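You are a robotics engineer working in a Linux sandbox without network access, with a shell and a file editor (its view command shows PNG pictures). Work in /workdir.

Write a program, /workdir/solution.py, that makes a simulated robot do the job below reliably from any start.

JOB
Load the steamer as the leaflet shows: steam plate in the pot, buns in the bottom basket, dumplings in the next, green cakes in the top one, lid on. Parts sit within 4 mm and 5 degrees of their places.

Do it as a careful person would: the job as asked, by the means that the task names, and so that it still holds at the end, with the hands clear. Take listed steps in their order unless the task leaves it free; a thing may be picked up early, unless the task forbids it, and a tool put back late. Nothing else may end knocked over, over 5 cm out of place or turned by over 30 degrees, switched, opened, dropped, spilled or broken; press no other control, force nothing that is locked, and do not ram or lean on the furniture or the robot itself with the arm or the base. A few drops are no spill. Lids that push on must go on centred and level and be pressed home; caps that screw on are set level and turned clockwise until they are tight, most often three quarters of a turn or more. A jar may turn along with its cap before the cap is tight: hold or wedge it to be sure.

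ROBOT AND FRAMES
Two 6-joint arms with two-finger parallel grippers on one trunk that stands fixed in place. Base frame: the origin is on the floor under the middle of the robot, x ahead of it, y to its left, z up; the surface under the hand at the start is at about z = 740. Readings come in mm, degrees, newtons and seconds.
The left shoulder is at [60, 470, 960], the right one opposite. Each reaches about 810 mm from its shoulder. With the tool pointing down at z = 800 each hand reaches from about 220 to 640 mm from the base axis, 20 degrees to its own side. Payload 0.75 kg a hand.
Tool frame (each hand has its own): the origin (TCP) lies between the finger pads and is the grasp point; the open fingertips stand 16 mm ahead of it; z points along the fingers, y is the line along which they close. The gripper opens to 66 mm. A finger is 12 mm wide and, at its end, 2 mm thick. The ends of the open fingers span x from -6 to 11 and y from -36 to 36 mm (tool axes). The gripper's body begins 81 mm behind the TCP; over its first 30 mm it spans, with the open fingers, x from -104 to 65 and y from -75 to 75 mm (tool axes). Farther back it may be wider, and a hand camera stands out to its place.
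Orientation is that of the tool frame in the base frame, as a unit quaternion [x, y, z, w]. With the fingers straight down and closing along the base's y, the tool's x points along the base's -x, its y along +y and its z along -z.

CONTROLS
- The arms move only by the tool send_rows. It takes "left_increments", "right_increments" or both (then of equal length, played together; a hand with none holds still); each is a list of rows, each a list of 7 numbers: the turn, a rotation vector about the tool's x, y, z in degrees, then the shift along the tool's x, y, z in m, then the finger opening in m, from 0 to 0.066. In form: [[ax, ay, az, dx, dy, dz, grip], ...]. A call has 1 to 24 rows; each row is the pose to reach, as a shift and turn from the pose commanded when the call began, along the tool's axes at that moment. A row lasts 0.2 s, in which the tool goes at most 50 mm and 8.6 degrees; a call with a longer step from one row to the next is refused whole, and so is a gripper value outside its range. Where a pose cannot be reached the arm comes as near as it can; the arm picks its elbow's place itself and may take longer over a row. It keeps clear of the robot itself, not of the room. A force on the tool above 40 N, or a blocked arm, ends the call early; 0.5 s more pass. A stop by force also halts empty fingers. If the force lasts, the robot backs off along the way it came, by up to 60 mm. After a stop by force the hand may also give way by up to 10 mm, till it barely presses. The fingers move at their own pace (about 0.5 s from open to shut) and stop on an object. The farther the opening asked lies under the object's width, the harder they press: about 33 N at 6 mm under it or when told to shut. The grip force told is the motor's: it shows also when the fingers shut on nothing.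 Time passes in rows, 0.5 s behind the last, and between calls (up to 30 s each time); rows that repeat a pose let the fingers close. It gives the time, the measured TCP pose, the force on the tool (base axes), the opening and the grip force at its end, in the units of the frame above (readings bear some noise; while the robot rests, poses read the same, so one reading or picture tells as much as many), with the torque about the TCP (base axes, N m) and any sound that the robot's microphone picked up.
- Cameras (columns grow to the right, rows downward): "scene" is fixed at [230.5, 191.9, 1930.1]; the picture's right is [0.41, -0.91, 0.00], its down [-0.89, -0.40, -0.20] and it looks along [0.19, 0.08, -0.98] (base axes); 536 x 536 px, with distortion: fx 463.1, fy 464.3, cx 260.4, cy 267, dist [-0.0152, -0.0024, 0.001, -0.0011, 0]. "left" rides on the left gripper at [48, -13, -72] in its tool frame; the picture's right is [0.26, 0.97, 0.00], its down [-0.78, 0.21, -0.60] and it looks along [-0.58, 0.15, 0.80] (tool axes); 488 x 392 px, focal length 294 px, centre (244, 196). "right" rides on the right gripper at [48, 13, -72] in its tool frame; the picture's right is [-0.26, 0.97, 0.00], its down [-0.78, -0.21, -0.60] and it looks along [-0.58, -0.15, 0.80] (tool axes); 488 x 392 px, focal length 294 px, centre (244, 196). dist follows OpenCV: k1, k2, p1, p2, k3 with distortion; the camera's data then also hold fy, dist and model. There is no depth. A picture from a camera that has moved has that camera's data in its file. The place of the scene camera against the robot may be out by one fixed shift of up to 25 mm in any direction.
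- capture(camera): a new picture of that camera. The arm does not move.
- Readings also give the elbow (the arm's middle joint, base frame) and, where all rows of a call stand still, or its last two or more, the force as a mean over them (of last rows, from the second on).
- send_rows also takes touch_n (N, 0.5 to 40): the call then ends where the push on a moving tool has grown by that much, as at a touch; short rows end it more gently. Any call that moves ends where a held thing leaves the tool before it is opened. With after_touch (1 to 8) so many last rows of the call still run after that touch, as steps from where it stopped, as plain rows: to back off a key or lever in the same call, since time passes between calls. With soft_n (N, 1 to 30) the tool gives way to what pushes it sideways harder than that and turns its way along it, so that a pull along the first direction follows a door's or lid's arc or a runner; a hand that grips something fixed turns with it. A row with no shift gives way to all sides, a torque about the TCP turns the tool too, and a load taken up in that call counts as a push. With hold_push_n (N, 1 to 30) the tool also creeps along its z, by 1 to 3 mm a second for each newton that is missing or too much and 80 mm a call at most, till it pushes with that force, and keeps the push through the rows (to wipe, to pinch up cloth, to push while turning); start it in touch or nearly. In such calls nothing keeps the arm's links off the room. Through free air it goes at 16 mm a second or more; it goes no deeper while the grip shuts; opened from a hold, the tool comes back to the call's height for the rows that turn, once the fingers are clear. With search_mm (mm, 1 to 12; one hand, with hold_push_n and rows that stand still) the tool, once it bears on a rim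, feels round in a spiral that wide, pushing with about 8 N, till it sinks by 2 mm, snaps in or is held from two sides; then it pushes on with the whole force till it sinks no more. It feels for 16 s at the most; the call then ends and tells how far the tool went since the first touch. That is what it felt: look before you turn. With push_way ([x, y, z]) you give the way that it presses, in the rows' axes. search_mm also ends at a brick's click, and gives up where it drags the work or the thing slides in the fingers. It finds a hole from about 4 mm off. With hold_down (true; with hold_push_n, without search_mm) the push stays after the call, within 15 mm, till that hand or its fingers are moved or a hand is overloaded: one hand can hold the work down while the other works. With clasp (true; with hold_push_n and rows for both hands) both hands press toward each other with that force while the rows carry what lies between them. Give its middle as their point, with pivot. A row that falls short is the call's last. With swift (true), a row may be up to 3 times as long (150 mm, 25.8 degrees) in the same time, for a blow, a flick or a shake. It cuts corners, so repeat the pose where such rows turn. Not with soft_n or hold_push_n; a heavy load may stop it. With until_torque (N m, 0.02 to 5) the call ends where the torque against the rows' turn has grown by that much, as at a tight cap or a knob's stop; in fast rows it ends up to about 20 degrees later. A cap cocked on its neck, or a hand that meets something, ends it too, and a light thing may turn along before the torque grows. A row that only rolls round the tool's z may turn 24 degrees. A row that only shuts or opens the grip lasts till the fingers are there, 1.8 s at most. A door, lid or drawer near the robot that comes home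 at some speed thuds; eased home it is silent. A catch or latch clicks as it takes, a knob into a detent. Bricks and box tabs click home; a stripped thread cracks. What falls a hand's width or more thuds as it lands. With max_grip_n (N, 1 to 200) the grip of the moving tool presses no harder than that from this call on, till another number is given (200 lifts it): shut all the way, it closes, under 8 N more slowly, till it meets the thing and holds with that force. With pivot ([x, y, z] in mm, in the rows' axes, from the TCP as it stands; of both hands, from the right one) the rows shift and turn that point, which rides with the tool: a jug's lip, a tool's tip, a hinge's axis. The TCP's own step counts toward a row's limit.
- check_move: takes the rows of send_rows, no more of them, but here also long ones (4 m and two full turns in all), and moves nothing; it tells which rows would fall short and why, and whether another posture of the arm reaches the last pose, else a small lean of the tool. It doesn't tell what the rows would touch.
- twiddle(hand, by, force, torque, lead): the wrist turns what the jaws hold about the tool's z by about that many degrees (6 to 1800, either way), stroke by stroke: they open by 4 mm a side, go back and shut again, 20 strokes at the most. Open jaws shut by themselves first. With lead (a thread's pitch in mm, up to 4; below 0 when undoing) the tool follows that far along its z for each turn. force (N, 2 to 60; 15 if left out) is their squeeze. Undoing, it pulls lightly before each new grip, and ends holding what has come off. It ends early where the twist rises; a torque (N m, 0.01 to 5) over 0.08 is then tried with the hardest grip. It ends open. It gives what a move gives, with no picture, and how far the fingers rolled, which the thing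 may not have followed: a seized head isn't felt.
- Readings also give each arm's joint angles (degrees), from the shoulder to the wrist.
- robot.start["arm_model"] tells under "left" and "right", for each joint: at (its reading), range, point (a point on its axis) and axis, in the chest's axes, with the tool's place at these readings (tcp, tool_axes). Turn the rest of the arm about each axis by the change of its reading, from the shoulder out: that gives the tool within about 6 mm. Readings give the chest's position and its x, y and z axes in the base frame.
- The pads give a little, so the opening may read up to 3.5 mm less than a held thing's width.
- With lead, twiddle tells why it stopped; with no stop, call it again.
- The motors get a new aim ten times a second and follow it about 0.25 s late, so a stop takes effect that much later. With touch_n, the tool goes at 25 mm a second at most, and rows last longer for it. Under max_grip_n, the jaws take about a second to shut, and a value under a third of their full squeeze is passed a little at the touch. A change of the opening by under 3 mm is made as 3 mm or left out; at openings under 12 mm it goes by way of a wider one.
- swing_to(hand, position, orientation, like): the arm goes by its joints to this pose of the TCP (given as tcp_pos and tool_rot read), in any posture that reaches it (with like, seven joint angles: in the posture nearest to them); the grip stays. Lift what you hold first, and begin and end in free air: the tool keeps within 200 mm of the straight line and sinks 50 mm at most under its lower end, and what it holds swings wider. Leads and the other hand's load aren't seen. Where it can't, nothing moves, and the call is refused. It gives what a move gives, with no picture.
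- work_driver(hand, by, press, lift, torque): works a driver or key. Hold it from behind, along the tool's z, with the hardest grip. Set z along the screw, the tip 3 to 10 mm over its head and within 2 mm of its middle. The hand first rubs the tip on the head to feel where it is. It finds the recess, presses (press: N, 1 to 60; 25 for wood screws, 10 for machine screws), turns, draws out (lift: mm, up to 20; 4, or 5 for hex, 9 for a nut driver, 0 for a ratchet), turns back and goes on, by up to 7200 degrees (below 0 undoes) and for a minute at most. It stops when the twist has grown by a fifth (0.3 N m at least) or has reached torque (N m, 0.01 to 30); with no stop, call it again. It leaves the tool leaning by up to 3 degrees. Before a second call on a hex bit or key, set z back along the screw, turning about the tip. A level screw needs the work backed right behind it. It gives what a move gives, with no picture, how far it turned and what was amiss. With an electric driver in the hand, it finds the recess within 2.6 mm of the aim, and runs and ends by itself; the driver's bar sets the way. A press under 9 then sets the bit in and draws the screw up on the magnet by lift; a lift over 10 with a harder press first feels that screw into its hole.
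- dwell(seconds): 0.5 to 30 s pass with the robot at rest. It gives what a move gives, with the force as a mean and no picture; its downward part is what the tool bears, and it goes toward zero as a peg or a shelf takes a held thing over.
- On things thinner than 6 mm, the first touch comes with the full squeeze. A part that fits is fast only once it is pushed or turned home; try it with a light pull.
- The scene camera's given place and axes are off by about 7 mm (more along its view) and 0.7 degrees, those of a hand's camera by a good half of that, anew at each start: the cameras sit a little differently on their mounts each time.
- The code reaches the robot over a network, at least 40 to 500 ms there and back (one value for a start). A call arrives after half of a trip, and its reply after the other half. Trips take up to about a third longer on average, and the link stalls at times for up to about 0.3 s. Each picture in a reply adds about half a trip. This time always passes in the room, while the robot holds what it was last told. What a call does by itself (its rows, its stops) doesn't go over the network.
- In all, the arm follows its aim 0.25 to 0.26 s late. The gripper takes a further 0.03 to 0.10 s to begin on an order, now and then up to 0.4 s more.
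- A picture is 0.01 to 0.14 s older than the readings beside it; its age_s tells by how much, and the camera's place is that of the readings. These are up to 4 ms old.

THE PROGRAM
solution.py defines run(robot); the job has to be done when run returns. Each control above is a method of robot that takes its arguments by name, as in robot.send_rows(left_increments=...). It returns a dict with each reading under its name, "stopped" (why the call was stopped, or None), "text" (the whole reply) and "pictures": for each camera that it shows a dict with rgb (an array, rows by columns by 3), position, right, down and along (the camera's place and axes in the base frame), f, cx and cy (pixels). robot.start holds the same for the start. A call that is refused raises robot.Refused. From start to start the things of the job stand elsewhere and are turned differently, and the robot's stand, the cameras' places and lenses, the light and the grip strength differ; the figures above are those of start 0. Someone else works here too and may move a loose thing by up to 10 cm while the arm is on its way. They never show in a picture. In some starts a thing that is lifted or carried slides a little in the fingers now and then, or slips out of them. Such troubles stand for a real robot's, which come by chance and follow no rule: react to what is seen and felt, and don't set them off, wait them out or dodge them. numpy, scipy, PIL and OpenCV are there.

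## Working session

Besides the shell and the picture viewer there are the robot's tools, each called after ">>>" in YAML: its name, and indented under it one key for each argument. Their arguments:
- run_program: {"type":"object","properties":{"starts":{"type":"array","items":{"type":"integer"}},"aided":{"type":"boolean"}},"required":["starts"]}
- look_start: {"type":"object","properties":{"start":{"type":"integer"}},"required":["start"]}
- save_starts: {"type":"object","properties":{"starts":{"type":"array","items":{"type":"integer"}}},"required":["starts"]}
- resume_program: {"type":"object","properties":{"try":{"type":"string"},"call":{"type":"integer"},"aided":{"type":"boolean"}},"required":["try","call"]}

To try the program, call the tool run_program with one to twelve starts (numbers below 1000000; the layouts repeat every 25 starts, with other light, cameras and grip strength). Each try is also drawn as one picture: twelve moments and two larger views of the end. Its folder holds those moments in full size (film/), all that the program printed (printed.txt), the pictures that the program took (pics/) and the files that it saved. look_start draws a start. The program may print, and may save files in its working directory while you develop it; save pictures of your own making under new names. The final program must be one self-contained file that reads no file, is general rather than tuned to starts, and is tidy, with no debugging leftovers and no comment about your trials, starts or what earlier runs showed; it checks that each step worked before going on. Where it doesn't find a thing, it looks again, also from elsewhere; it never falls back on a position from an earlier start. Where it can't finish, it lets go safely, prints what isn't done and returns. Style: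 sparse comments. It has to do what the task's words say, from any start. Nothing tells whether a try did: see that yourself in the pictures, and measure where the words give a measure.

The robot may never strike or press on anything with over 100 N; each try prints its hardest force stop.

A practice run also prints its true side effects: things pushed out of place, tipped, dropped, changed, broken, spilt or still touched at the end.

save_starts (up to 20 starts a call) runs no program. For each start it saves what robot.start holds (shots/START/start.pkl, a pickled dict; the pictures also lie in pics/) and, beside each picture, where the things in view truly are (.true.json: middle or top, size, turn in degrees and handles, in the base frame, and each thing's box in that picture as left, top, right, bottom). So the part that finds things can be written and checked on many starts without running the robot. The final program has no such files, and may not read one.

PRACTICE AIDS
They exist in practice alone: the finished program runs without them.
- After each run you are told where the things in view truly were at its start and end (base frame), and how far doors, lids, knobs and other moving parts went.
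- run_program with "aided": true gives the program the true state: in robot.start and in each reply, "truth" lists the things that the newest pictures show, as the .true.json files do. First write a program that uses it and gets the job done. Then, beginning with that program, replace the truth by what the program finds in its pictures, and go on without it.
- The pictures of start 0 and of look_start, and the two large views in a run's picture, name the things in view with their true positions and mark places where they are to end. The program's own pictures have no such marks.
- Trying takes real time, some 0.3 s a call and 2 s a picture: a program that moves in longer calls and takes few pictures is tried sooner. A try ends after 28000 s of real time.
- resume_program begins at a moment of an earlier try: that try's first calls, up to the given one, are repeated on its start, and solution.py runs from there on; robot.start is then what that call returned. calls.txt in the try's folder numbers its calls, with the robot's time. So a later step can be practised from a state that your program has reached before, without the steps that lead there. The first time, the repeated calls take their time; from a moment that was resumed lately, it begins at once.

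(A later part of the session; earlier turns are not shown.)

```bash
cd /workdir; ls; wc -l src/*; cat src/e_job.py
```

```text
build.sh
dev.py
ev.py
exp1.py
exp2.py
exp3.py
exp4.py
final.py
geo.py
kin.py
mock.py
mont.py
moves.py
pics
play_data.py
plot.py
probes
refine.py
refits.py
runs
sfm.py
sfm2.py
shots
solution.py
src
start0
t1.py
t10.py
t11.py
t12.py
t13.py
t14.py
t15.py
t16.py
t17.py
t2.py
t3.py
t4.py
t5.py
t6.py
t7.py
t8.py
t9.py
tmp
  111 src/a_kin.py
  167 src/b_vis.py
  337 src/b_zfit.py
  151 src/c_arm.py
  211 src/d_room.py
  882 src/e_job.py
   41 src/z_dev.py
 1900 total


# ---------------------------------------------------------------- the job

# Tool poses that sweep each arm's side of the table: x, y, z, yaw, lean, roll.
SURVEY = {
    'left': [(330, 700, 1010, 0, -12, 0), (400, 680, 1000, -30, -8, -15), (330, 600, 1020, -20, 10, 12),
             (430, 560, 1000, -55, 0, -20), (300, 480, 1020, 15, -15, -15), (380, 450, 1030, -25, 22, 10),
             (230, 400, 1020, -25, -18, 10), (420, 360, 1010, 0, 20, -18), (400, 280, 1000, 30, 0, -22),
             (330, 260, 1000, -20, 0, 22), (450, 220, 1010, -70, 0, 18), (300, 230, 1000, -60, -10, -15),
             (230, 130, 1000, -15, -20, 12), (370, 90, 1000, 15, 20, 0), (340, 40, 990, 45, 0, -20),
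             (290, 50, 980, -50, -5, 20)],
    'right': [(250, -480, 1010, 20, -15, -10), (400, -480, 1010, 35, 0, -20), (520, -430, 1000, 45, 10, 15),
              (360, -450, 1000, 70, 0, 18), (480, -340, 1010, 50, 22, -10), (520, -260, 1000, 95, -5, -15),
              (400, -280, 1010, 10, 0, 20), (240, -280, 1010, 20, -18, -12), (330, -220, 1000, 60, 0, 20),
              (480, -160, 1010, 25, 25, -10), (400, -140, 1000, 60, 10, -22), (230, -100, 1000, 15, -20, -12),
              (370, -70, 1000, -5, 15, 12), (350, -50, 1010, 40, 22, -15), (300, -20, 1000, 15, 5, 22),
              (330, -100, 990, 80, -5, 10)]}
# From its resting pose the right camera watches the pot.
REST = {'left': (290, 560, 1060, 0, 0), 'right': (400, -470, 1020, 90, 20)}
COUNT = {'pot': 1, 'lid': 1, 'basket': 3, 'plate': 1, **FOOD}
# Where the leaflet puts things: height on the part below, and the foods' radius and first angle from the far handle.
SEAT = {('plate', 'pot'): 74., ('basket', 'pot'): 90., ('basket', 'basket'): 45., ('lid', 'basket'): 45.}
RINGS = {'bun': (41., 45.), 'dumpling': (44., 36.), 'cake': (44., 36.)}
# The tilt from which food falls back on its foot.
RIGHTS_ITSELF = {'bun': 66., 'dumpling': 28., 'cake': 50.}
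# The share of its outline that has to show for a thing to count as there. A bun's is often lost in shade.
PRESENT = {'bun': .38, 'dumpling': .35, 'cake': .42, 'plate': .6, 'basket': .62, 'lid': .6}
EASY, BEARABLE = 22., 45.
TRIES = 9
# A pot farther than this from the left shoulder is slid nearer, by at most so much.
FAR, SLIDE = 580., 44.


class Place:
    """Where a thing is to be let go: on a part of the steamer, or freely on the table."""

    def __init__(self, kind, offset, base=None, tip=0., hover=0.):
        self.kind, self.offset, self.base, self.tip, self.hover = kind, np.array(offset, float), base, tip, hover
        self.yaw, self.nudge, self.lean, self.misses = None, np.zeros(3), 0., 0

    def thing(self):
        return Thing(self.kind, self.base.put(self.offset) if self.base else self.offset)

    def poses(self, pos, rot, yaws):
        """Tool poses for these grasps and yaws. Food may lean towards the left arm on the edge of its foot."""
        goal = self.thing()
        edge = unit((shoulder('left') - goal.pos) * [1, 1, 0]) * .8 * goal.shape.radius
        spin = turn(unit(np.cross(UP, edge)) * self.lean)
        goal = Thing(self.kind, goal.pos + edge - spin @ edge + UP * self.hover, spin @ UP)
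        return around(goal, *tipped(goal.shape, pos, rot, self.tip), yaws)

    def missed(self, thing):
        """Leads the next attempt against this one's error."""
        self.misses += 1
        off = (thing.pos - self.thing().pos) * [1, 1, 0]
        if norm(off) < 6:
            self.nudge = .6 * self.nudge - .4 * off


def presence(thing):
    return PRESENT[thing.kind] - .12 * tumbled(thing)


def half_turn(angle):
    return (angle + 90) % 180 - 90


def apart(a, b):
    return norm((a.pos - b.pos)[:2])


class Job:
    def __init__(self, robot):
        self.robot, self.room = robot, Room()
        self.left, self.right = self.arms = Arm(robot, 'left'), Arm(robot, 'right')
        self.left.other, self.right.other = self.right, self.left
        self.active, self.stack, self.pot_known, self.may_slide = None, [], False, True
        self.wall, self.blocked_spots = np.array([-14., -58., 40.]), []
        self.dice = np.random.default_rng(1)
        self.to_do = ['steam plate', 'bottom basket', 'buns', 'middle basket', 'dumplings',
                      'top basket', 'cakes', 'lid']

    # ------------------------------------------------------------ moving about

    def rest(self, arm):
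        return arm.joints(np.array(REST[arm.hand][:3]), tool(*REST[arm.hand][3:]))

    def travel(self, arm, q):
        if self.active not in (None, arm):
            self.travel(self.active, self.rest(self.active))
        self.active = arm
        if not arm.load:
            arm.opening = OPEN
        arm.follow(self.room.route(arm, q, self.room.things))
        if arm.adrift:
            arm.swing(arm.aim)

    def view(self, arm, thing, aim=None, like=None, used=(), towards=None):
        """A picture with the thing at about `aim` in the tool's frame, and the tool turned about as given.

        It is taken away from the places used before, or from about the direction given.
        """
        yaw, lean, far = np.mgrid[0:360:15., -15:61:15., 1:3.1:.5].reshape(3, -1)
        rot, radius = tool(yaw, lean), thing.shape.radius
        pos = thing.middle - np.einsum('nij,nj->ni', rot, np.outer(far, aim or (5 - .5 * radius, 0, 70 + radius)))
        cost = self.room.rate(arm, pos, rot, [], OPEN, self.room.things, margin=10)
        cost += 5 * (far - 1) + (lean / 40) ** 2 + between(rot, arm.pose()[1] if like is None else like) / 40
        eye = pos + rot @ arm.mount()[0]
        for other in used:
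            cost += 6 * ramp(unit(eye - thing.middle) @ unit(other - thing.middle), np.cos(.5), 1)
        if towards is not None:
            cost += 30 * norm(unit(eye - thing.middle) - towards)
        order, skin = np.argsort(cost)[:25], thing.put(thing.shape.skin[::3] * [.9, .9, 1] + UP * 2)
        best = min(order, key=lambda i: cost[i] + 12 * hidden(skin, eye[i], self.room.but(thing)).mean())
        if cost[best] > 120:
            raise Trouble('the %s cannot be looked at' % thing.kind)
        self.travel(arm, arm.joints(pos[best], rot[best]))
        return arm.look()

    def views(self, arm, thing, count):
        views = []
        for _ in range(count):
            views.append(self.view(arm, thing, used=[v.pos for v in views]))
        return views

    def nearer_arm(self, thing):
        return self.left if thing.pos[1] > 0 or (self.active is self.left and thing.pos[1] > -80) else self.right

    # ------------------------------------------------------------ mapping

    def sweep(self, arm, jitter=0.):
        views = []
        for station in SURVEY[arm.hand]:
            station = station + self.dice.uniform(-1, 1, 6) * jitter * [25, 25, 10, 10, 5, 5]
            q = arm.joints(station[:3], tool(*station[3:]))
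            if in_range(q) and self.room.gaps(*body(arm, q[None], OPEN), self.room.things).min() > 25:
                self.travel(arm, q)
                views.append(arm.look())
        return views

    def spot_all(self, views):
        found = []
        for kind, count in COUNT.items():
            found += detect(kind, views, found, most=count)
        return found

    def align(self, arm, found, known):
        """Levels the arm's frame on the table and lays it over what the other arm has seen."""
        flat = [t for t in found if t.tilt < 6 and abs(self.room.off_board(t.pos)) > 15]
        pairs = [(t.pos, k.pos) for t in found for k in known if t.kind == k.kind and norm(t.pos - k.pos) < 35]
        pairs, feet = np.reshape(pairs, (-1, 2, 3)), np.reshape([t.pos for t in flat], (-1, 3))

        def moved(points, v):
            rel = points - shoulder(arm.hand)
            pitched = rel + np.radians(v[1]) * np.cross(unit(np.cross(UP, rel)), rel)
            return shoulder(arm.hand) + pitched @ turn(UP * v[0]).T + v[2:]

        def errors(v):
            return np.r_[moved(feet, v)[:, 2] - self.room.level(feet),
                         (moved(pairs[:, 0], v) - pairs[:, 1])[:, :2].ravel() / 2, v / [1, .4, 8, 8, 6]]

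        v = least_squares(errors, np.zeros(5), loss='soft_l1').x
        arm.cal[:2] += v[:2]
        arm.shift = arm.shift + v[2:]
        dbg('align', arm.hand, v, len(pairs), errors(v)[:len(feet)])

    def survey(self):
        for arm in self.arms[::-1]:
            arm.swing(self.rest(arm))
        views, features = {}, []
        for arm in self.arms:
            views[arm] = []
            for jitter in (0., 1., 1.):
                views[arm] += self.sweep(arm, jitter)
                points, doubt = calibrate(arm, views[arm])
                dbg('calibrated', arm.hand, len(points), float(doubt), arm.cal)
                if doubt < .45:
                    break
            else:
                raise Trouble('the %s camera could not be calibrated' % arm.hand)
            features.append(points)
            arm.grey = table_grey(views[arm])
            for view in views[arm]:
                view.update()
            self.room.board = find_board(views[arm])
            self.align(arm, self.spot_all(views[arm]), self.room.things)
            for view in views[arm]:
                view.update()
            self.merge(arm, self.spot_all(views[arm]), views[arm])
        views = views[self.left] + views[self.right]
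        self.room.board = find_board(views)
        for kind, count in COUNT.items():
            if len(self.loose(kind)) > count:
                ranked = sorted(self.loose(kind), key=lambda t: -fit(t, facing(t, views), self.room.but(t)).match)
                dbg('SURPLUS', [(t.kind, t.pos) for t in ranked[count:]])
                self.room.things = self.room.but(*ranked[count:])
        self.stack = self.stock('pot', 1)[:1]
        if not self.stack:
            raise Trouble('the pot cannot be found')
        self.room.leaflet = find_leaflet(np.vstack(features), self.stack[0])
        self.room.things = [t for t in self.room.things if t in self.stack or self.room.real(t)]
        self.room.extent = cv2.convexHull(np.float32([t.pos[:2] for t in self.room.things]))
        dbg('board', self.room.board, 'leaflet', self.room.leaflet)
        for t in self.room.things: dbg('thing', t.kind, t.middle, float(t.tilt), float(t.match), t.points, t.yaw)
        for kind, count in COUNT.items():
            self.stock(kind, count - (kind == 'pot'))

    def merge(self, arm, found, views):
        for thing in found:
            twins = [t for t in self.room.things if clash(t, thing)]
            if not twins:
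                self.room.things.append(thing)
                if thing.kind == 'basket':
                    thing.yaw = slat_direction(thing, facing(thing, views))
            elif twins[0].kind == thing.kind in ('plate', *FOOD) and thing.pos[1] * SIDE[arm.hand] > 0:
                twins[0].become(thing)

    def levels(self, kind):
        """The heights at which a thing of this kind can have come to lie."""
        top = [t for t in self.stack if t.kind != 'plate' or kind in FOOD][-1:]
        if kind in FOOD:
            return [z + k for z in [TABLE] + [t.pos[2] + FLOOR - BOARD / 2 for t in top] for k in (0, 20)]
        return [TABLE + 4, TABLE + 22] + [t.pos[2] + SEAT.get((kind, t.kind), 0) + 4 for t in top]

    def loose(self, kind):
        return [t for t in self.room.but(*self.stack) if t.kind == kind]

    def stock(self, kind, count):
        """The loose things of this kind, after a look all over the table if there are too few."""
        for arm in self.arms:
            missing = count - len(self.loose(kind))
            if missing > 0:
                dbg('STOCK', kind, missing, arm.hand)
                views = self.sweep(arm, 1.)
                if self.stack and arm is self.left:
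                    views += self.views(arm, self.stack[-1], 2)
                found = detect(kind, views, self.room.things, self.levels(kind), missing, self.room.real)
                self.merge(arm, found, views)
        return self.loose(kind)

    def lying_on(self, part):
        return [t for t in self.room.things if t.kind in FOOD and t.middle[2] > part.pos[2]
                and norm((t.middle - part.pos)[:2]) < part.shape.radius - 8]

    def refit(self, thing, views, least, **spreads):
        """Updates the thing from the views. False if it is not there, None if they do not show its place."""
        seen = fit(thing, views, self.room.but(thing), **spreads)
        dbg('  refit', thing.kind, seen.middle, seen.middle - thing.middle, 'tilt', float(seen.tilt), 'match', float(seen.match), seen.points) if seen.points else None
        if seen.points < 20:
            return None
        if seen.match > least:
            thing.become(seen)
        return seen.match > least

    def examine(self, thing):
        """Measures the thing from close by, however it lies. False if it is not there."""
        views, others = self.views(self.nearer_arm(thing), thing, 3), self.room.but(thing)
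        seen = fit_tumbled(thing, views, others)
        if wrong_way_up(seen, views, others):
            seen = fit(Thing(seen.kind, seen.pos + 24 * seen.axis, -seen.axis), views, others, tilt=8)
        dbg('examined', seen.middle, float(seen.tilt), float(seen.match), seen.points)
        if seen.match < presence(seen) + .06 * (thing.kind in FOOD):
            return False
        thing.become(seen)
        if thing.kind == 'basket':
            thing.yaw = slat_direction(thing, views)
        return True

    def search(self, thing):
        """Looks around for a thing that is no longer where it was, and then all over the table."""
        dbg('SEARCH', thing.kind, thing.pos)
        arm, centre, views, used = self.nearer_arm(thing), Thing('lid', thing.pos), [], []
        for _ in range(5):
            views.append(self.view(arm, centre, (-40, 0, 180), used=used))
            used.append(views[-1].pos)
            if len(views) < 2:
                continue
            # What fell may have nudged its neighbours or taken their place.
            gone = [t for t in self.room.but(thing) if len(used) > 2 and t.kind in FOOD and apart(t, centre) < 180
                    and self.refit(t, views, presence(t), side=4., up=1., tilt=2.) is False]
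            others = self.room.but(thing, *gone)
            for seen in detect(thing.kind, views, others, self.levels(thing.kind), 1, self.room.real):
                thing.become(seen)
                dbg('found', thing.middle, float(thing.tilt), float(seen.match), seen.points, len(gone))
< truncated lines 339-643 >
...     if overturned:
            self.search(thing)
        return True

    def set_aside(self, piece, reserved=()):
        self.relay(piece, Place(piece.kind, UP * 270, self.stack[0]), reserved=reserved)

    def make_room(self, piece):
        """Takes a neighbour away from food that is hemmed in."""
        def effort(thing, *without):
            return min(self.pick_costs(arm, thing, self.room.but(thing, *without)).min() for arm in self.arms)

        now = effort(piece)
        near = [t for t in self.room.but(piece) if t.kind in FOOD and norm(t.middle - piece.middle) < 80]
        if now > BEARABLE and near:
            costs = {t: max(effort(t), effort(piece, t)) for t in near}
            dbg('hemmed in', piece.kind, float(now), np.array(list(costs.values())))
            if min(costs.values()) < now - 25:
                self.set_aside(min(costs, key=costs.get))

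    def bring(self, thing, place):
        thing.tries += 1
        if thing.kind in FOOD:
            self.make_room(thing)
            self.choose_release(thing, place)
        for _ in range(4):
            if tumbled(thing):
                self.relay(thing, place)
        if tumbled(thing):
            raise Trouble('the %s does not stand up' % thing.kind)
        direct = self.plan(self.left, thing, place)[0]
        if direct > EASY:
            self.relay(thing, place, direct)
        self.transfer(self.left, thing, place)

    # ------------------------------------------------------------ the pot

    def shift_steamer(self, shift):
        pot = self.stack[0]
        for thing in [t for t in self.room.things if t is pot or (apart(t, pot) < 80 and t.pos[2] > pot.pos[2] + 50)]:
            thing.pos = thing.pos + shift

    def to_axis(self, point):
        pot = self.stack[0]
        return (pot.put(UP * (point - pot.pos)[2]) - point) * [1, 1, 0]

    def wall_seen(self):
        """Where the right camera sees the pot's wall, counted from the pot's mapped place."""
        spot = red_wall(self.right.look(), self.stack[0])
        dbg('  wall', None if spot is None else spot - self.stack[0].pos - self.wall)
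        return self.wall if spot is None else spot - self.stack[0].pos

    def watch_pot(self):
        shift = self.wall_seen() - self.wall
        if norm(shift) > 18:
            self.shift_steamer(shift)
            self.pot_known = False
            raise Trouble('the pot had been moved')

    def strayed(self, top, views):
        """How far the steamer is from its mapped place: by a wide search for a rim, or else by the red wall."""
        rims = [t for t in dict.fromkeys(self.stack + [top]) if t.kind != 'plate']
        for rim in rims[::-1][:2]:
            for seen in detect(rim.kind, views, self.room.but(top, *self.stack), [rim.pos[2]], 1, self.room.real):
                if apart(seen, rim) > 5:
                    return (seen.pos - rim.pos) * [1, 1, 0]
        return self.wall_seen() - self.wall

    def measure(self, top):
        """Fits the pot and the topmost part from the same views, taken around the near handle."""
        pot, self.pot_known = self.stack[0], False
        for attempt in range(4):
            inward = shoulder('left') - pot.pos
            near = np.degrees(np.arctan2(inward[1], inward[0]))
            near += 0 if pot.yaw is None else np.clip(half_turn(pot.yaw - near), -40, 40)
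            centre = Thing('lid', [*pot.pos[:2], (pot.middle[2] + top.middle[2]) / 2])
            views = [self.view(self.left, centre, (-110, 0, 165), towards=turn(UP * (near + angle)) @ [.55, 0, .84])
                     for angle in (-60, 0, 60)]
            up, tilt = (1.5, 1.) if top.kind in ('pot', 'plate') else (.3, .02)
            seen = max((fit(pot, views, self.room.but(pot), side, up, tilt) for side in (2., 7.)), key=worth)
            dbg('  pot', seen.pos, seen.pos - pot.pos, float(seen.match), seen.points, [np.round(v.pos - pot.pos).tolist() for v in views])
            found = seen.points > 45 and seen.match > .61
            if found and attempt < 2 and top in self.stack[2:]:  # so little of the pot shows that the basket must agree
                basket = Thing(top.kind, top.pos + seen.pos - pot.pos)
                found = fit(basket, views, self.room.but(top), 2., 1., .5).match > .6
            shift = seen.pos - pot.pos if found else self.strayed(top, views)
            self.shift_steamer(shift)
            if found and norm(shift) < 12:
                break
        else:
            raise Trouble('the pot cannot be measured')
        pot.axis = seen.axis
        pot.yaw, self.wall = handle_direction(pot, views[1:2]), self.wall_seen()
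        dbg('  handle', float(pot.yaw), 57.3 * pot.axis[:2])
        if top is pot or self.refit(top, views, .5, side=3., up=3., tilt=1.5):
            if top.kind == 'basket':
                top.yaw = slat_direction(top, views)
        elif top not in self.stack:
            self.search(top)
        elif not self.examine(top):
            raise Trouble('the %s is not where it was' % top.kind)
        self.pot_known = True

    def slide_pot(self):
        """Brings a far pot a little nearer to the left arm."""
        pot = self.stack[0]
        spots = pot.pos + np.vstack([circle(72) * SLIDE * k for k in (0, .5, .75, 1)])
        gaps = [norm((spots - t.pos)[:, :2]) - t.shape.radius - 18 * (t.kind in FOOD) for t in self.room.but(pot)]
        room = np.min(gaps + [self.room.off_board(spots) + 6], axis=0) - pot.shape.radius
        far = norm((spots - shoulder('left'))[:, :2]) + 3 * np.maximum(-room, 0)
        goal, lag = spots[np.argmin(far)], 3.
        dbg('SLIDE', goal - pot.pos, float(far[0]), float(far.min()))
        if far[0] > FAR and far.min() < far[0] - 15:
            for _ in range(2):
                way = (goal - pot.pos) * [1, 1, 0]
                if 6 < norm(way) < SLIDE + 1 and abs(lag) < 22:
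                    self.draw(pot, way + unit(way) * lag)
                    lag += (goal - pot.pos) @ unit(way) - 2

    def draw(self, pot, way):
        """Draws the empty pot along with the open fingers inside it."""
        arm = self.left
        for lean in (12, 24, 36):
            rot = tool(np.degrees(np.arctan2(-way[1], -way[0])), lean)
            touch = pot.pos + unit(way) * (44 - lean / 3) + UP * 81 - rot[:, 2] * 16
            clear = touch - unit(way) * 14
            if in_range(arm.joints(np.array([clear + UP * LIFT, touch + way]), rot), -.1).all():
                self.travel(arm, arm.joints(clear + UP * LIFT, rot))
                self.watch_pot()
                arm.line(clear, rot)
                self.shift_steamer(way)
                try:
                    arm.line(touch + way, rot, 5.)
                    dbg('  slid', way, arm.pose()[0] - touch)
                finally:
                    self.pot_known = self.may_slide = False
                    arm.line(arm.pose()[0] - unit(way) * 12, rot)
                    arm.line(arm.pose()[0] + UP * LIFT, rot)
                return self.measure(pot)

    # ------------------------------------------------------------ the leaflet's steps

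    def sits(self, part, place, slack):
        """Whether the part is in its place, to a fine tolerance that each step of slack widens."""
        pot, goal = self.stack[0], place.thing()
        off = max(apart(part, goal), norm(self.to_axis(part.pos)) - max(norm(self.to_axis(place.base.pos)) - 2, 0))
        twist = 0 if place.yaw is None else abs(half_turn(part.yaw - pot.yaw))
        tilt = np.degrees(norm(part.axis - pot.axis))
        dbg('SEATED', part.kind, part.pos - goal.pos, 'pot', -self.to_axis(part.pos)[:2], float(tilt), float(twist), slack)
        return (off < 2.4 + .35 * slack and twist < 2.8 + .45 * slack
                and abs(part.pos[2] - goal.pos[2]) < 3 + .3 * slack and tilt < 1.1 + .4 * slack)

    def seat(self, place, part=None):
        """Sets a part on the steamer, if need be again, till it is measured to sit in its place."""
        pot, kind, base = self.stack[0], place.kind, place.base
        for _ in range(TRIES):
            try:
                if not self.pot_known:
                    self.measure(part if part in self.room.things and apart(part, pot) < 40 else self.stack[-1])
                if self.may_slide:
                    self.slide_pot()
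                    self.may_slide = False
                way = self.to_axis(base.put(UP * SEAT[kind, base.kind]))
                place.offset = UP * SEAT[kind, base.kind] + way / max(norm(way), 1)
                place.yaw = pot.yaw if kind == 'basket' else None
                if part not in self.room.things:
                    if not (self.stock(kind, 1) or self.stock(kind, 1)):
                        break
                    part = min(self.loose(kind), key=lambda t: apart(t, pot))
                if apart(part, pot) > 40:
                    for piece in self.lying_on(part):
                        self.set_aside(piece)
                self.bring(part, place)
                self.measure(part)
                if self.sits(part, place, min(place.misses, 3)):
                    self.room.things = self.room.but(*set(self.lying_on(base)) - set(self.lying_on(part)))
                    self.stack.append(part)
                    return part
                place.missed(part)
            except Trouble as trouble:
                print('trying again:', trouble)
        raise Trouble('the %s could not be seated' % kind)

    def inspect(self, basket):
        """Measures the basket and all that lies in it."""
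        if not self.pot_known:
            self.measure(basket)
        views = self.views(self.left, basket, 2)
        seen = fit(basket, views, self.room.but(basket), side=2., up=1., tilt=.3)
        dbg('  basket', seen.pos - basket.pos, float(seen.match), seen.points)
        self.pot_known = seen.match > .5 and apart(seen, basket) < 3.5
        if not self.pot_known:
            self.measure(basket)
            views = self.views(self.left, basket, 2)
            seen = fit(basket, views, self.room.but(basket), side=2., up=1., tilt=.3)
        for piece in self.lying_on(basket):
            expected = piece.pos = piece.pos + seen.pos - basket.pos
            least, tilt = (.42, 1.) if piece.kind == 'bun' else (.54, 4.)
            if (self.refit(piece, views, least, side=3., up=1.5, tilt=tilt) and norm(piece.pos - expected) < 6
                    and not wrong_way_up(piece, views, self.room.but(piece))):
                piece.pos = piece.pos - seen.pos + basket.pos
            else:
                self.confirm(piece)

    def next_move(self, basket, kind, places):
        """The piece to move next and its place in the basket, or None when all lie right."""
        inside = self.lying_on(basket)
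        waiting = [t for t in self.loose(kind) if t not in inside]
        for piece in inside:
            place = min(places, key=lambda p: apart(p.thing(), piece))
            dbg('  lies', piece.kind, piece.pos - place.thing().pos, float(piece.tilt), place.misses)
            crowded = any(apart(place.thing(), other) < 1.9 * piece.shape.radius
                          for other in inside if other is not piece)
            if piece.kind != kind or (crowded and apart(place.thing(), piece) > 12):
                return piece, None
        for piece in sorted(inside, key=lambda t: -min(apart(p.thing(), t) for p in places)):
            place = min(places, key=lambda p: apart(p.thing(), piece))
            # It has to be in place both as the basket stands and as the pot does.
            off = max(norm((piece.pos - place.thing().pos + k * self.to_axis(basket.pos))[:2]) for k in (-.5, .5))
            if (off > min(3.5 + .1 * place.misses, 4.) or piece.tilt > 12 or piece.pos[2] - place.thing().pos[2] > 6
                    or (off > 3 + .25 * place.misses and self.plan(self.left, piece, place)[0] < 15 * off)):
                place.missed(piece)
                return piece, place
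        for place in sorted(places, key=lambda p: -norm(p.thing().pos - shoulder('left'))):
            if all(apart(place.thing(), piece) > 12 for piece in inside):
                return min(waiting, key=lambda t: (t.tries + tumbled(t), norm(t.pos - shoulder('left')))), place

    def fill(self, seat, kind):
        """Lays the food in its ring in the top basket, the far places first."""
        pot, basket, (radius, first) = self.stack[0], self.stack[-1], RINGS[kind]
        places, ahead = [Place(kind, UP, basket) for _ in range(FOOD[kind])], half_turn(pot.yaw)
        for attempt in range(2 * TRIES + len(places)):
            try:
                if attempt:
                    self.inspect(basket)
                    self.keep_seated(basket, seat)
                yaw = ahead + (half_turn(pot.yaw - ahead) + half_turn(basket.yaw - ahead)) / 2 + first
                for place, way in zip(places, circle(len(places)) @ turn(UP * yaw).T):
                    place.offset = way * radius + UP * FLOOR + self.to_axis(basket.pos) / 2
                short = all(len(self.stock(kind, len(places))) < len(places) for _ in range(2))
                if short and set(self.loose(kind)) <= set(self.lying_on(basket)):
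                    break
                move = self.next_move(basket, kind, places)
                if move and move[1]:
                    self.bring(*move)
                elif move:
                    self.set_aside(move[0])
                else:
                    self.measure(basket)
                    if self.sits(basket, seat, 4):
                        return
            except Trouble as trouble:
                print('trying again:', trouble)
        raise Trouble('the %ss could not be laid in their places' % kind)

    def keep_seated(self, basket, seat):
        """Seats a basket again, with all that is in it, if it has been nudged off its place."""
        if not self.sits(basket, seat, 4):
            self.stack.pop()
            try:
                self.seat(seat, basket)
            finally:
                self.stack += [basket] * (basket not in self.stack)
            self.inspect(basket)

    def load(self):
        self.survey()
        base = self.stack[0]
        self.seat(Place('plate', UP, base))
        self.to_do.pop(0)
        for kind in FOOD:
            place = Place('basket', UP, base)
            base = self.seat(place)
            self.to_do.pop(0)
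            self.fill(place, kind)
            self.to_do.pop(0)
        self.seat(Place('lid', UP, base))
        self.to_do.pop(0)

    def park(self):
        if self.active:
            self.travel(self.active, self.rest(self.active))


def run(robot):
    job = Job(robot)
    for work in (job.load, job.park):
        try:
            work()
        except Exception as trouble:
            print('stopped:', trouble)
            dbg(__import__('traceback').format_exc())
    print('not done: ' + ', '.join(job.to_do) if job.to_do else 'the steamer is loaded')
```

```bash
cd /workdir; cat src/b_zfit.py; cat tmp/lo4.py
```

```text
# ---------------------------------------------------------------- things and their outlines

class Shape:
    """A solid of revolution standing on its origin.

    solids: rings of (inner radius, outer radius, bottom, top) that fill it
    edges:  circles of (radius, height, colour inside or None) that show in a picture
    dome:   (radius, height) profile of a convex part of one colour
    """

    def __init__(self, solids, edges=(), dome=(), colour=None):
        self.solids, self.edges, self.colour = np.array(solids, float), edges, colour
        self.radius, self.height = self.solids[:, 1].max(), self.solids[:, 3].max()
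        self.dome = np.vstack([circle(40) * r + UP * z for r, z in dome] + [np.zeros((0, 3))])
        self.skin = np.vstack([circle(max(8, int(r / 3))) * r + UP * z for _, r, *ends in solids for z in ends])


SHAPES = {
    'pot': Shape([(0, 74, 5, 74), (70.5, 77, 50, 90), (70.5, 88.5, 86, 90), (70.5, 74, 90, 97)],
                 [(70.6, 97, None), (75.4, 94, None), (88.6, 90, None), (57.7, 74, None)]),
    'basket': Shape([(70.5, 82.5, 0, 45), (70.5, 74, 45, 52), (0, 71, 0, 13)],
                    [(70.5, 52, None), (75.7, 49.5, None), (82.6, 45, None), (82.2, 0, 'bamboo')]),
    'plate': Shape([(0, 67, 0, 3), (0, 8.6, 0, 22)], [(67, 2.8, None)], [(8.5, 3.5), (8.6, 20.2), (6.8, 22)], 'black'),
    'lid': Shape([(0, 82.5, 0, 24), (0, 12.5, 0, 46)], [(82.7, 24, None), (77, 24, None), (82.3, 0, 'bamboo')],
                 [(12.4, 24), (12.6, 43), (10, 46)], 'wood'),
    'bun': Shape([(0, 24.5, 4, 19), (0, 19, 0, 25), (0, 11, 0, 33)], (),
                 [(17, 0), (21.7, 3), (24.6, 8), (25, 12), (24.2, 17), (21.5, 23.3), (15.3, 28.7), (8, 32)], 'bun'),
    'dumpling': Shape([(0, 17.5, 0, 30.5)], [(13.1, 30.7, 'filling')],
                      [(13, 0), (16.8, 4.2), (18, 11), (17.4, 18), (17.4, 30.2)], 'dumpling'),
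    'cake': Shape([(0, 19, 0, 20.2)], [(9.4, 20.5, None), (7, 20.5, None)],
                  [(17.3, 0), (18.5, 3), (19.1, 8), (19.4, 13), (18, 18), (14.5, 20.6)], 'cake'),
}
FOOD = {'bun': 4, 'dumpling': 5, 'cake': 5}
FLOOR, SLAT_PITCH = 13.5, 15.55


def upright(axis):
    """The shortest turn from the vertical to this axis."""
    way = np.cross(UP, axis)
    return Rot.from_rotvec(unit(way + [1e-9, 0, 0]) * np.arctan2(norm(way), axis[2])).as_matrix()


class Thing:
    def __init__(self, kind, pos, axis=UP):
        self.kind, self.shape = kind, SHAPES[kind]
        self.pos, self.axis = np.array(pos, float), np.array(axis, float)
        self.yaw, self.match, self.points, self.tries, self.failed_grasps = None, 0., 0, 0, []

    @property
    def middle(self):
        return self.pos + self.axis * self.shape.height / 2

    @property
    def tilt(self):
        return float(np.degrees(np.arccos(np.clip(self.axis[2], -1, 1))))

    def copy(self):
        return Thing(self.kind, self.pos, self.axis)

    def become(self, other):
        self.pos, self.axis = other.pos, other.axis

    def put(self, points):
        return self.pos + points @ upright(self.axis).T

    def distances(self, points):
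        """Signed distances to each of its solids, along a new first axis."""
        rel = points - self.pos
        z = rel @ self.axis
        r = np.sqrt(np.maximum((rel * rel).sum(-1) - z * z, 0))
        return np.array([box(np.maximum(r - r1, r0 - r if r0 else -99), np.maximum(z - z1, z0 - z))
                         for r0, r1, z0, z1 in self.shape.solids])


def box(a, b):
    return np.hypot(np.maximum(a, 0), np.maximum(b, 0)) + np.minimum(np.maximum(a, b), 0)


def hidden(points, eye, things):
    steps = points[:, None] + unit(eye - points)[:, None] * np.r_[2:30:2., 30:200:5.][:, None]
    blocked = np.zeros(len(points), bool)
    for thing in things:
        if norm(steps[::4, ::4] - thing.middle).min() < 1.2 * thing.shape.radius + 25:
            blocked |= (thing.distances(steps) < -.5).any((0, 2))
    return blocked


def curves(thing, view):
    """The closed curves that the thing shows in this view, with the colour inside each."""
    shape = thing.shape
    if len(shape.dome):
        cloud = thing.put(shape.dome)
        px = view.project(cloud)
        hull = cv2.convexHull(px.astype(np.float32), returnPoints=False)[:, 0]
        hull = np.r_[hull, hull[0]]
        along = np.r_[0, np.cumsum(norm(np.diff(px[hull], axis=0)))]
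        at = np.arange(48) * along[-1] / 48
        yield np.transpose([np.interp(at, along, c) for c in cloud[hull].T]), shape.colour, False
    for r, z, colour in shape.edges:
        near = norm(thing.put(circle(12) * r + UP * z) - view.pos).min() < 150
        yield thing.put(circle(20 if r < 30 else 200 if near else 80) * r + UP * z), colour, True


def evidence(thing, views, others, modes, share):
    """For each visible outline point: how each mode moves it, and the edges found along its normal."""
    found = []
    for view in views:
        if unit(thing.middle - view.pos) @ view.axes[:, 2] < .3:
            continue
        for points, colour, own in curves(thing, view):
            px = view.project(points)
            way = unit(np.roll(px, -1, 0) - np.roll(px, 1, 0))
            normal = way[:, ::-1] * [1, -1]
            normal *= np.sign((normal * (px - px.mean(0))).sum())
            seen = (sample(view.free, px) > .9) & ((points - view.pos) @ view.axes[:, 2] > 20)
            if seen.any():
                seen[seen] = ~hidden(points[seen], view.pos, list(others) + [thing] * own)
            if seen.any():
                points, px, normal = points[seen], px[seen], normal[seen]
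                moves = modes[:, None, :3] + np.cross(np.radians(modes[:, None, 3:]), points - thing.middle)
                lever = 20 * ((view.project(points + moves / 20) - px) * normal).sum(2).T
                found.append((view, colour, px, normal, lever))
    if not found:
        return np.zeros((0, 5)), None, None
    lever = np.vstack([f[4] for f in found])
    reach = int(np.clip(2.5 * share * np.percentile(norm(lever), 90), 4, 60)) + 4
    offsets, strengths = np.arange(-reach, reach + .1, .5), []
    for view, colour, px, normal, _ in found:
        strip = px[:, None] + normal[:, None] * offsets[:, None]
        slope = norm(np.gradient(np.sqrt(sample(view.image, strip, cv2.BORDER_REPLICATE)), axis=1))
        peak = (slope == maximum_filter(slope, (1, 5))) & (sample(view.free, strip) > .9)
        strength = peak * slope ** 2 / (slope ** 2 + .008 ** 2)
        if colour:
            like = sample(view.colour(colour), strip)
            strength *= ramp(np.roll(like, 5, 1), 0, .6) * ramp(np.roll(like, 5, 1) - np.roll(like, -5, 1), -.15, .45)
        strengths.append(strength)
    return lever, offsets, np.vstack(strengths)


def climb(lever, offsets, strength, guesses, prior):
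    """Mean-shift ascent of pose changes on the edges found. Returns the best and its share of edges met."""
    rows = np.arange(len(lever))
    for blur in [b for b in (8, 4, 2) if b < offsets[-1] / 4] + [1.2, 1.]:
        gap = offsets[:, None] - offsets
        kernel = np.exp(-.5 * (gap / blur) ** 2)
        mass, pull = strength @ kernel, strength @ (kernel * gap)
        for _ in range(6):
            moved = guesses @ lever.T
            at = np.clip(np.rint((moved - offsets[0]) * 2).astype(int), 0, len(offsets) - 1)
            met = mass[rows, at]
            weight = met / (met + .15) * .25 / max(blur / 1.5, 1) * (abs(moved) < offsets[-1])
            target = offsets[at] + pull[rows, at] / (met + 1e-6)
            normal = (lever.T * weight[:, None]) @ lever + np.eye(len(prior))
            guesses = np.linalg.solve(normal, ((weight * target) @ lever + prior)[..., None])[..., 0]
    met = np.minimum(met, 1).sum(1)
    best = np.argmax(met - ((guesses - prior) ** 2).sum(1))
    return guesses[best], float(met[best] / len(lever))


def fit(thing, views, others=(), side=4., up=3., tilt=3., modes=None):
    """The pose near the thing's that best explains the views.

    It may differ by about the given spreads, or along modes: rows of a shift and a turn about its middle.
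    """
    if modes is None:
        modes = block_diag(np.diag([side, side, up]), upright(thing.axis)[:, :2].T * tilt)
    now, total, dice = thing.copy(), np.zeros(len(modes)), np.random.default_rng(0)
    for share in (1, .25, .05):
        lever, offsets, strength = evidence(now, views, others, modes, share)
        if len(lever) < 12:
            break
        guesses = np.vstack([0 * total, dice.normal(size=(int(40 * share), len(modes))) * share])
        step, now.match = climb(lever, offsets, strength, guesses, -total)
        total = total + step
        now.axis, now.points = turn(total @ modes[:, 3:]) @ thing.axis, len(lever)
        now.pos = thing.middle + total @ modes[:, :3] - now.axis * now.shape.height / 2
    return now


def worth(thing):
    return thing.points * (thing.match - .45)


def fit_tumbled(thing, views, others):
    """As fit, for a thing that may lean, and for food that may lie on its side or upside down."""
    best = fit(thing, views, others, side=5, up=5, tilt=10 if thing.kind in FOOD else 2)
    if best.match > .72 or best.points < 30:
        return best
    axes = np.vstack([circle(8), unit(circle(5) + UP), UP, -UP]) if thing.kind in FOOD else unit(circle(6) + 5 * UP)
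    guesses = [Thing(thing.kind, best.middle - axis * thing.shape.height / 2, axis) for axis in axes]
    spreads = (3, 3, 16) if thing.kind in FOOD else (7, 7, 5)
    return max([best] + [fit(guess, views, others, *spreads) for guess in guesses], key=worth)


# ---------------------------------------------------------------- finding things

CELL = 3.
GRID = np.mgrid[150:900:CELL, -600:930:CELL, 0:1][..., 0].transpose(1, 2, 0)


def overhead(views, z, layer):
    """The mean over the views of a layer laid on the level z, and how many views see each cell."""
    total, count, points = 0., 0., GRID + UP * z
    for view in views:
        px, ray = view.project(points), view.pos - points
        weight = sample(view.free, px) * ramp(norm(ray), 750, 550) * ramp(unit(ray)[..., 2], .3, .5)
        total, count = total + weight * layer(view, px), count + weight
    return total / (count + .05), count


def colour_map(views, name, z):
    return overhead(views, z, lambda view, px: sample(view.colour(name), px))


def grain(view, px):
    """Direction of edges as a doubled angle, so that both polarities agree."""
    dx, dy = np.gradient(np.sqrt(sample(view.image, px, cv2.BORDER_REPLICATE)), axis=(0, 1))
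    doubled = ((dx + 1j * dy) ** 2).sum(-1)
    return doubled / (abs(doubled) + .03 ** 2)


def band(field, inner, outer, order=0):
    k = (np.mgrid[-45:46, -45:46] * CELL * [[[1]], [[1j]]]).sum(0)
    inside = (abs(k) >= inner) & (abs(k) <= outer)
    return fftconvolve(field, inside * np.exp(-1j * order * np.angle(k)) / inside.sum(), 'same').real


def candidates(kind, views, level, others):
    shape = SHAPES[kind]
    r = shape.radius
    if kind in FOOD:
        like, count = colour_map(views, kind, level + shape.height / 2)
        for other in others:
            if other.kind == kind and abs(other.middle[2] - level - shape.height / 2) < 12:
                like = like * (norm((GRID - other.middle)[..., :2]) > r)
        score, least = (band(like, 0, .7 * r) - band(like, 1.5 * r, 2 * r)) * (count > .5), .25
    else:
        r, z, _ = shape.edges[0]
        score, least = band(overhead(views, level + z, grain)[0], r - 4, r + 4, 2), .07
        bamboo = band(colour_map(views, 'bamboo', level + z)[0], 0, 60)
        score *= ramp(bamboo, .2, .4) if kind in ('basket', 'lid') else ramp(bamboo, .5, .3)
    peaks = (score == maximum_filter(score, int(1.4 * r / CELL))) & (score > least)
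    return [(s, Thing(kind, pos + UP * level)) for s, pos in zip(score[peaks], GRID[peaks])]


def facing(thing, views, most=5):
    """The nearest views that show the thing."""
    shown = [v for v in views if sample(v.free, v.project(thing.put(thing.shape.skin))).mean() > .3]
    return sorted(shown, key=lambda v: norm(v.pos - thing.middle))[:most]


def clash(a, b):
    if (a.kind in FOOD) != (b.kind in FOOD):
        piece, part = (a, b) if a.kind in FOOD else (b, a)
        return part.distances(piece.middle).min() < 4
    if {a.kind, b.kind} == {'plate', 'pot'} and max(a.pos[2], b.pos[2]) > TABLE + 50:
        return False
    level = abs(a.middle[2] - b.middle[2]) < (a.shape.height + b.shape.height) / 2 - 12
    share = .62 if a.kind in FOOD else .8
    return level and norm((a.middle - b.middle)[:2]) < share * (a.shape.radius + b.shape.radius)


def is_new(thing, views, others):
    """False if a known thing is in its place, or lies in its line of sight in every view."""
    twins = np.reshape([other.middle for other in others if other.kind == thing.kind], (-1, 3))
    return (not any(clash(thing, other) for other in others)
            and any((norm(np.cross(unit(thing.middle - v.pos), twins - v.pos)) > .7 * thing.shape.radius).all()
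                    for v in facing(thing, views)))


def detect(kind, views, others, levels=(TABLE,), most=1, real=lambda thing: True):
    """New things of this kind that stand on about these levels, best first."""
    rise = BOARD / 2 if kind in FOOD else 0
    guesses, found, kept = [], [], []
    for _, guess in sorted(sum([candidates(kind, views, z + rise, others) for z in levels], []), key=lambda c: -c[0]):
        if len(guesses) < most + 5 and real(guess) and is_new(guess, views, guesses + others):
            guesses.append(guess)
    for guess in guesses:
        if sum(t.match > .72 for t in kept) >= most:
            break
        found.append(fit_tumbled(guess, facing(guess, views), others))
        kept = []
        for thing in sorted(found, key=lambda t: -t.match * t.points ** .15):
            if thing.points > 30 and thing.match > .56 and real(thing) and is_new(thing, views, kept + others):
                kept.append(thing)
    return kept[:most]


def visible(view, points, things):
    flat = points.reshape(-1, 3)
    return ((sample(view.free, view.project(flat)) > .9) & ~hidden(flat, view.pos, things)).reshape(points.shape[:-1])


def wrong_way_up(thing, views, others):
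    """A bun's outline fits either way up, but only its top has pleats."""
    if thing.kind != 'bun':
        return False
    view = max(views, key=lambda v: abs(unit(v.pos - thing.middle) @ thing.axis))
    top = (view.pos - thing.middle) @ thing.axis > 0
    rings = np.array([thing.put(circle(96) * r + UP * z * top) for r, z in ((9, 31.5), (12, 30), (15, 28.5))])
    light = np.log(sample(view.image, view.project(rings)).mean(-1) + .02)
    pleats = norm(abs(np.fft.rfft(light))[:, 9:16]).mean() / 48
    dbg('  pleats', top, float(1000 * pleats))
    return visible(view, rings, others).all() and top != (pleats > .02)


def slat_direction(basket, views):
    floor = np.mgrid[-60:61:2., -60:61:2., 0:1].reshape(3, -1).T
    floor = floor[norm(floor) < 62]
    waves = np.exp(2j * np.pi / SLAT_PITCH * floor @ circle(720)[180:540].T)
    points, power = basket.put(floor + UP * FLOOR), np.zeros(360)
    for view in views:
        seen = visible(view, points, [basket])
        if seen.any():
            light = np.sqrt(sample(view.image, view.project(points[seen])).mean(1))
            power += abs((light - light.mean()) @ waves[seen]) ** 2
    return np.argmax(power) / 2


def handle_direction(pot, views):
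    points = pot.put(np.array([circle(720) * r + UP * z for r, z in ((91, 68), (95, 68), (99, 67))]))
    seen = np.array([visible(view, points, [pot]) for view in views])
    dark = np.array([sample(view.colour('black'), view.project(points)) for view in views])
    ring = ((dark - .4) * seen).sum((0, 1)).reshape(2, 360).sum(0)
    return np.argmax(sum(np.roll(ring, k) * ramp(abs(k), 34, 14) for k in range(-34, 35))) / 2


def red_wall(view, pot):
    """Where the middle of the pot's red wall shows, or None."""
    red = (view.colour('red') * view.free > .5).astype(np.uint8)
    stats, centres = (a[1:] for a in cv2.connectedComponentsWithStats(red)[2:])
    rays = np.c_[(centres - CENTRE) / FOCAL, np.ones(len(centres))] @ view.axes.T
    spots = view.pos + rays * (pot.pos[2] + 40 - view.pos[2]) / rays[:, 2:]
    areas = stats[:, cv2.CC_STAT_AREA] * (norm(spots - pot.middle) < 240)
    return spots[np.argmax(areas)] if (areas > 150).any() else None
import pickle,numpy as np
np.set_printoptions(precision=1,suppress=True,linewidth=200)
res=pickle.load(open('/workdir/tmp/lo3.pkl','rb')); E=[]
for r,out in res:
    best=[max(c,key=lambda s:s[0]) for c in out]
    used=r['L'][2][0]; d=[(b[2]-used)[:2] for b in best]
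    E.append([r['et'][:2]]+d)
    if np.abs(d[2]).max()>1.3 or np.abs(r['et'][:2]).max()>2.4: print(r['run'][-7:],r['call'],'e',r['et'],'old',[round(l[2],2) for l in r['L']],'new',[round(b[0],2) for b in best],*d)
E=np.array(E); print(len(E),'rms e',np.sqrt((E[:,0]**2).sum(1).mean()),[np.sqrt(((E[:,0]-E[:,i])**2).sum(1).mean()) for i in (1,2,3)])
```

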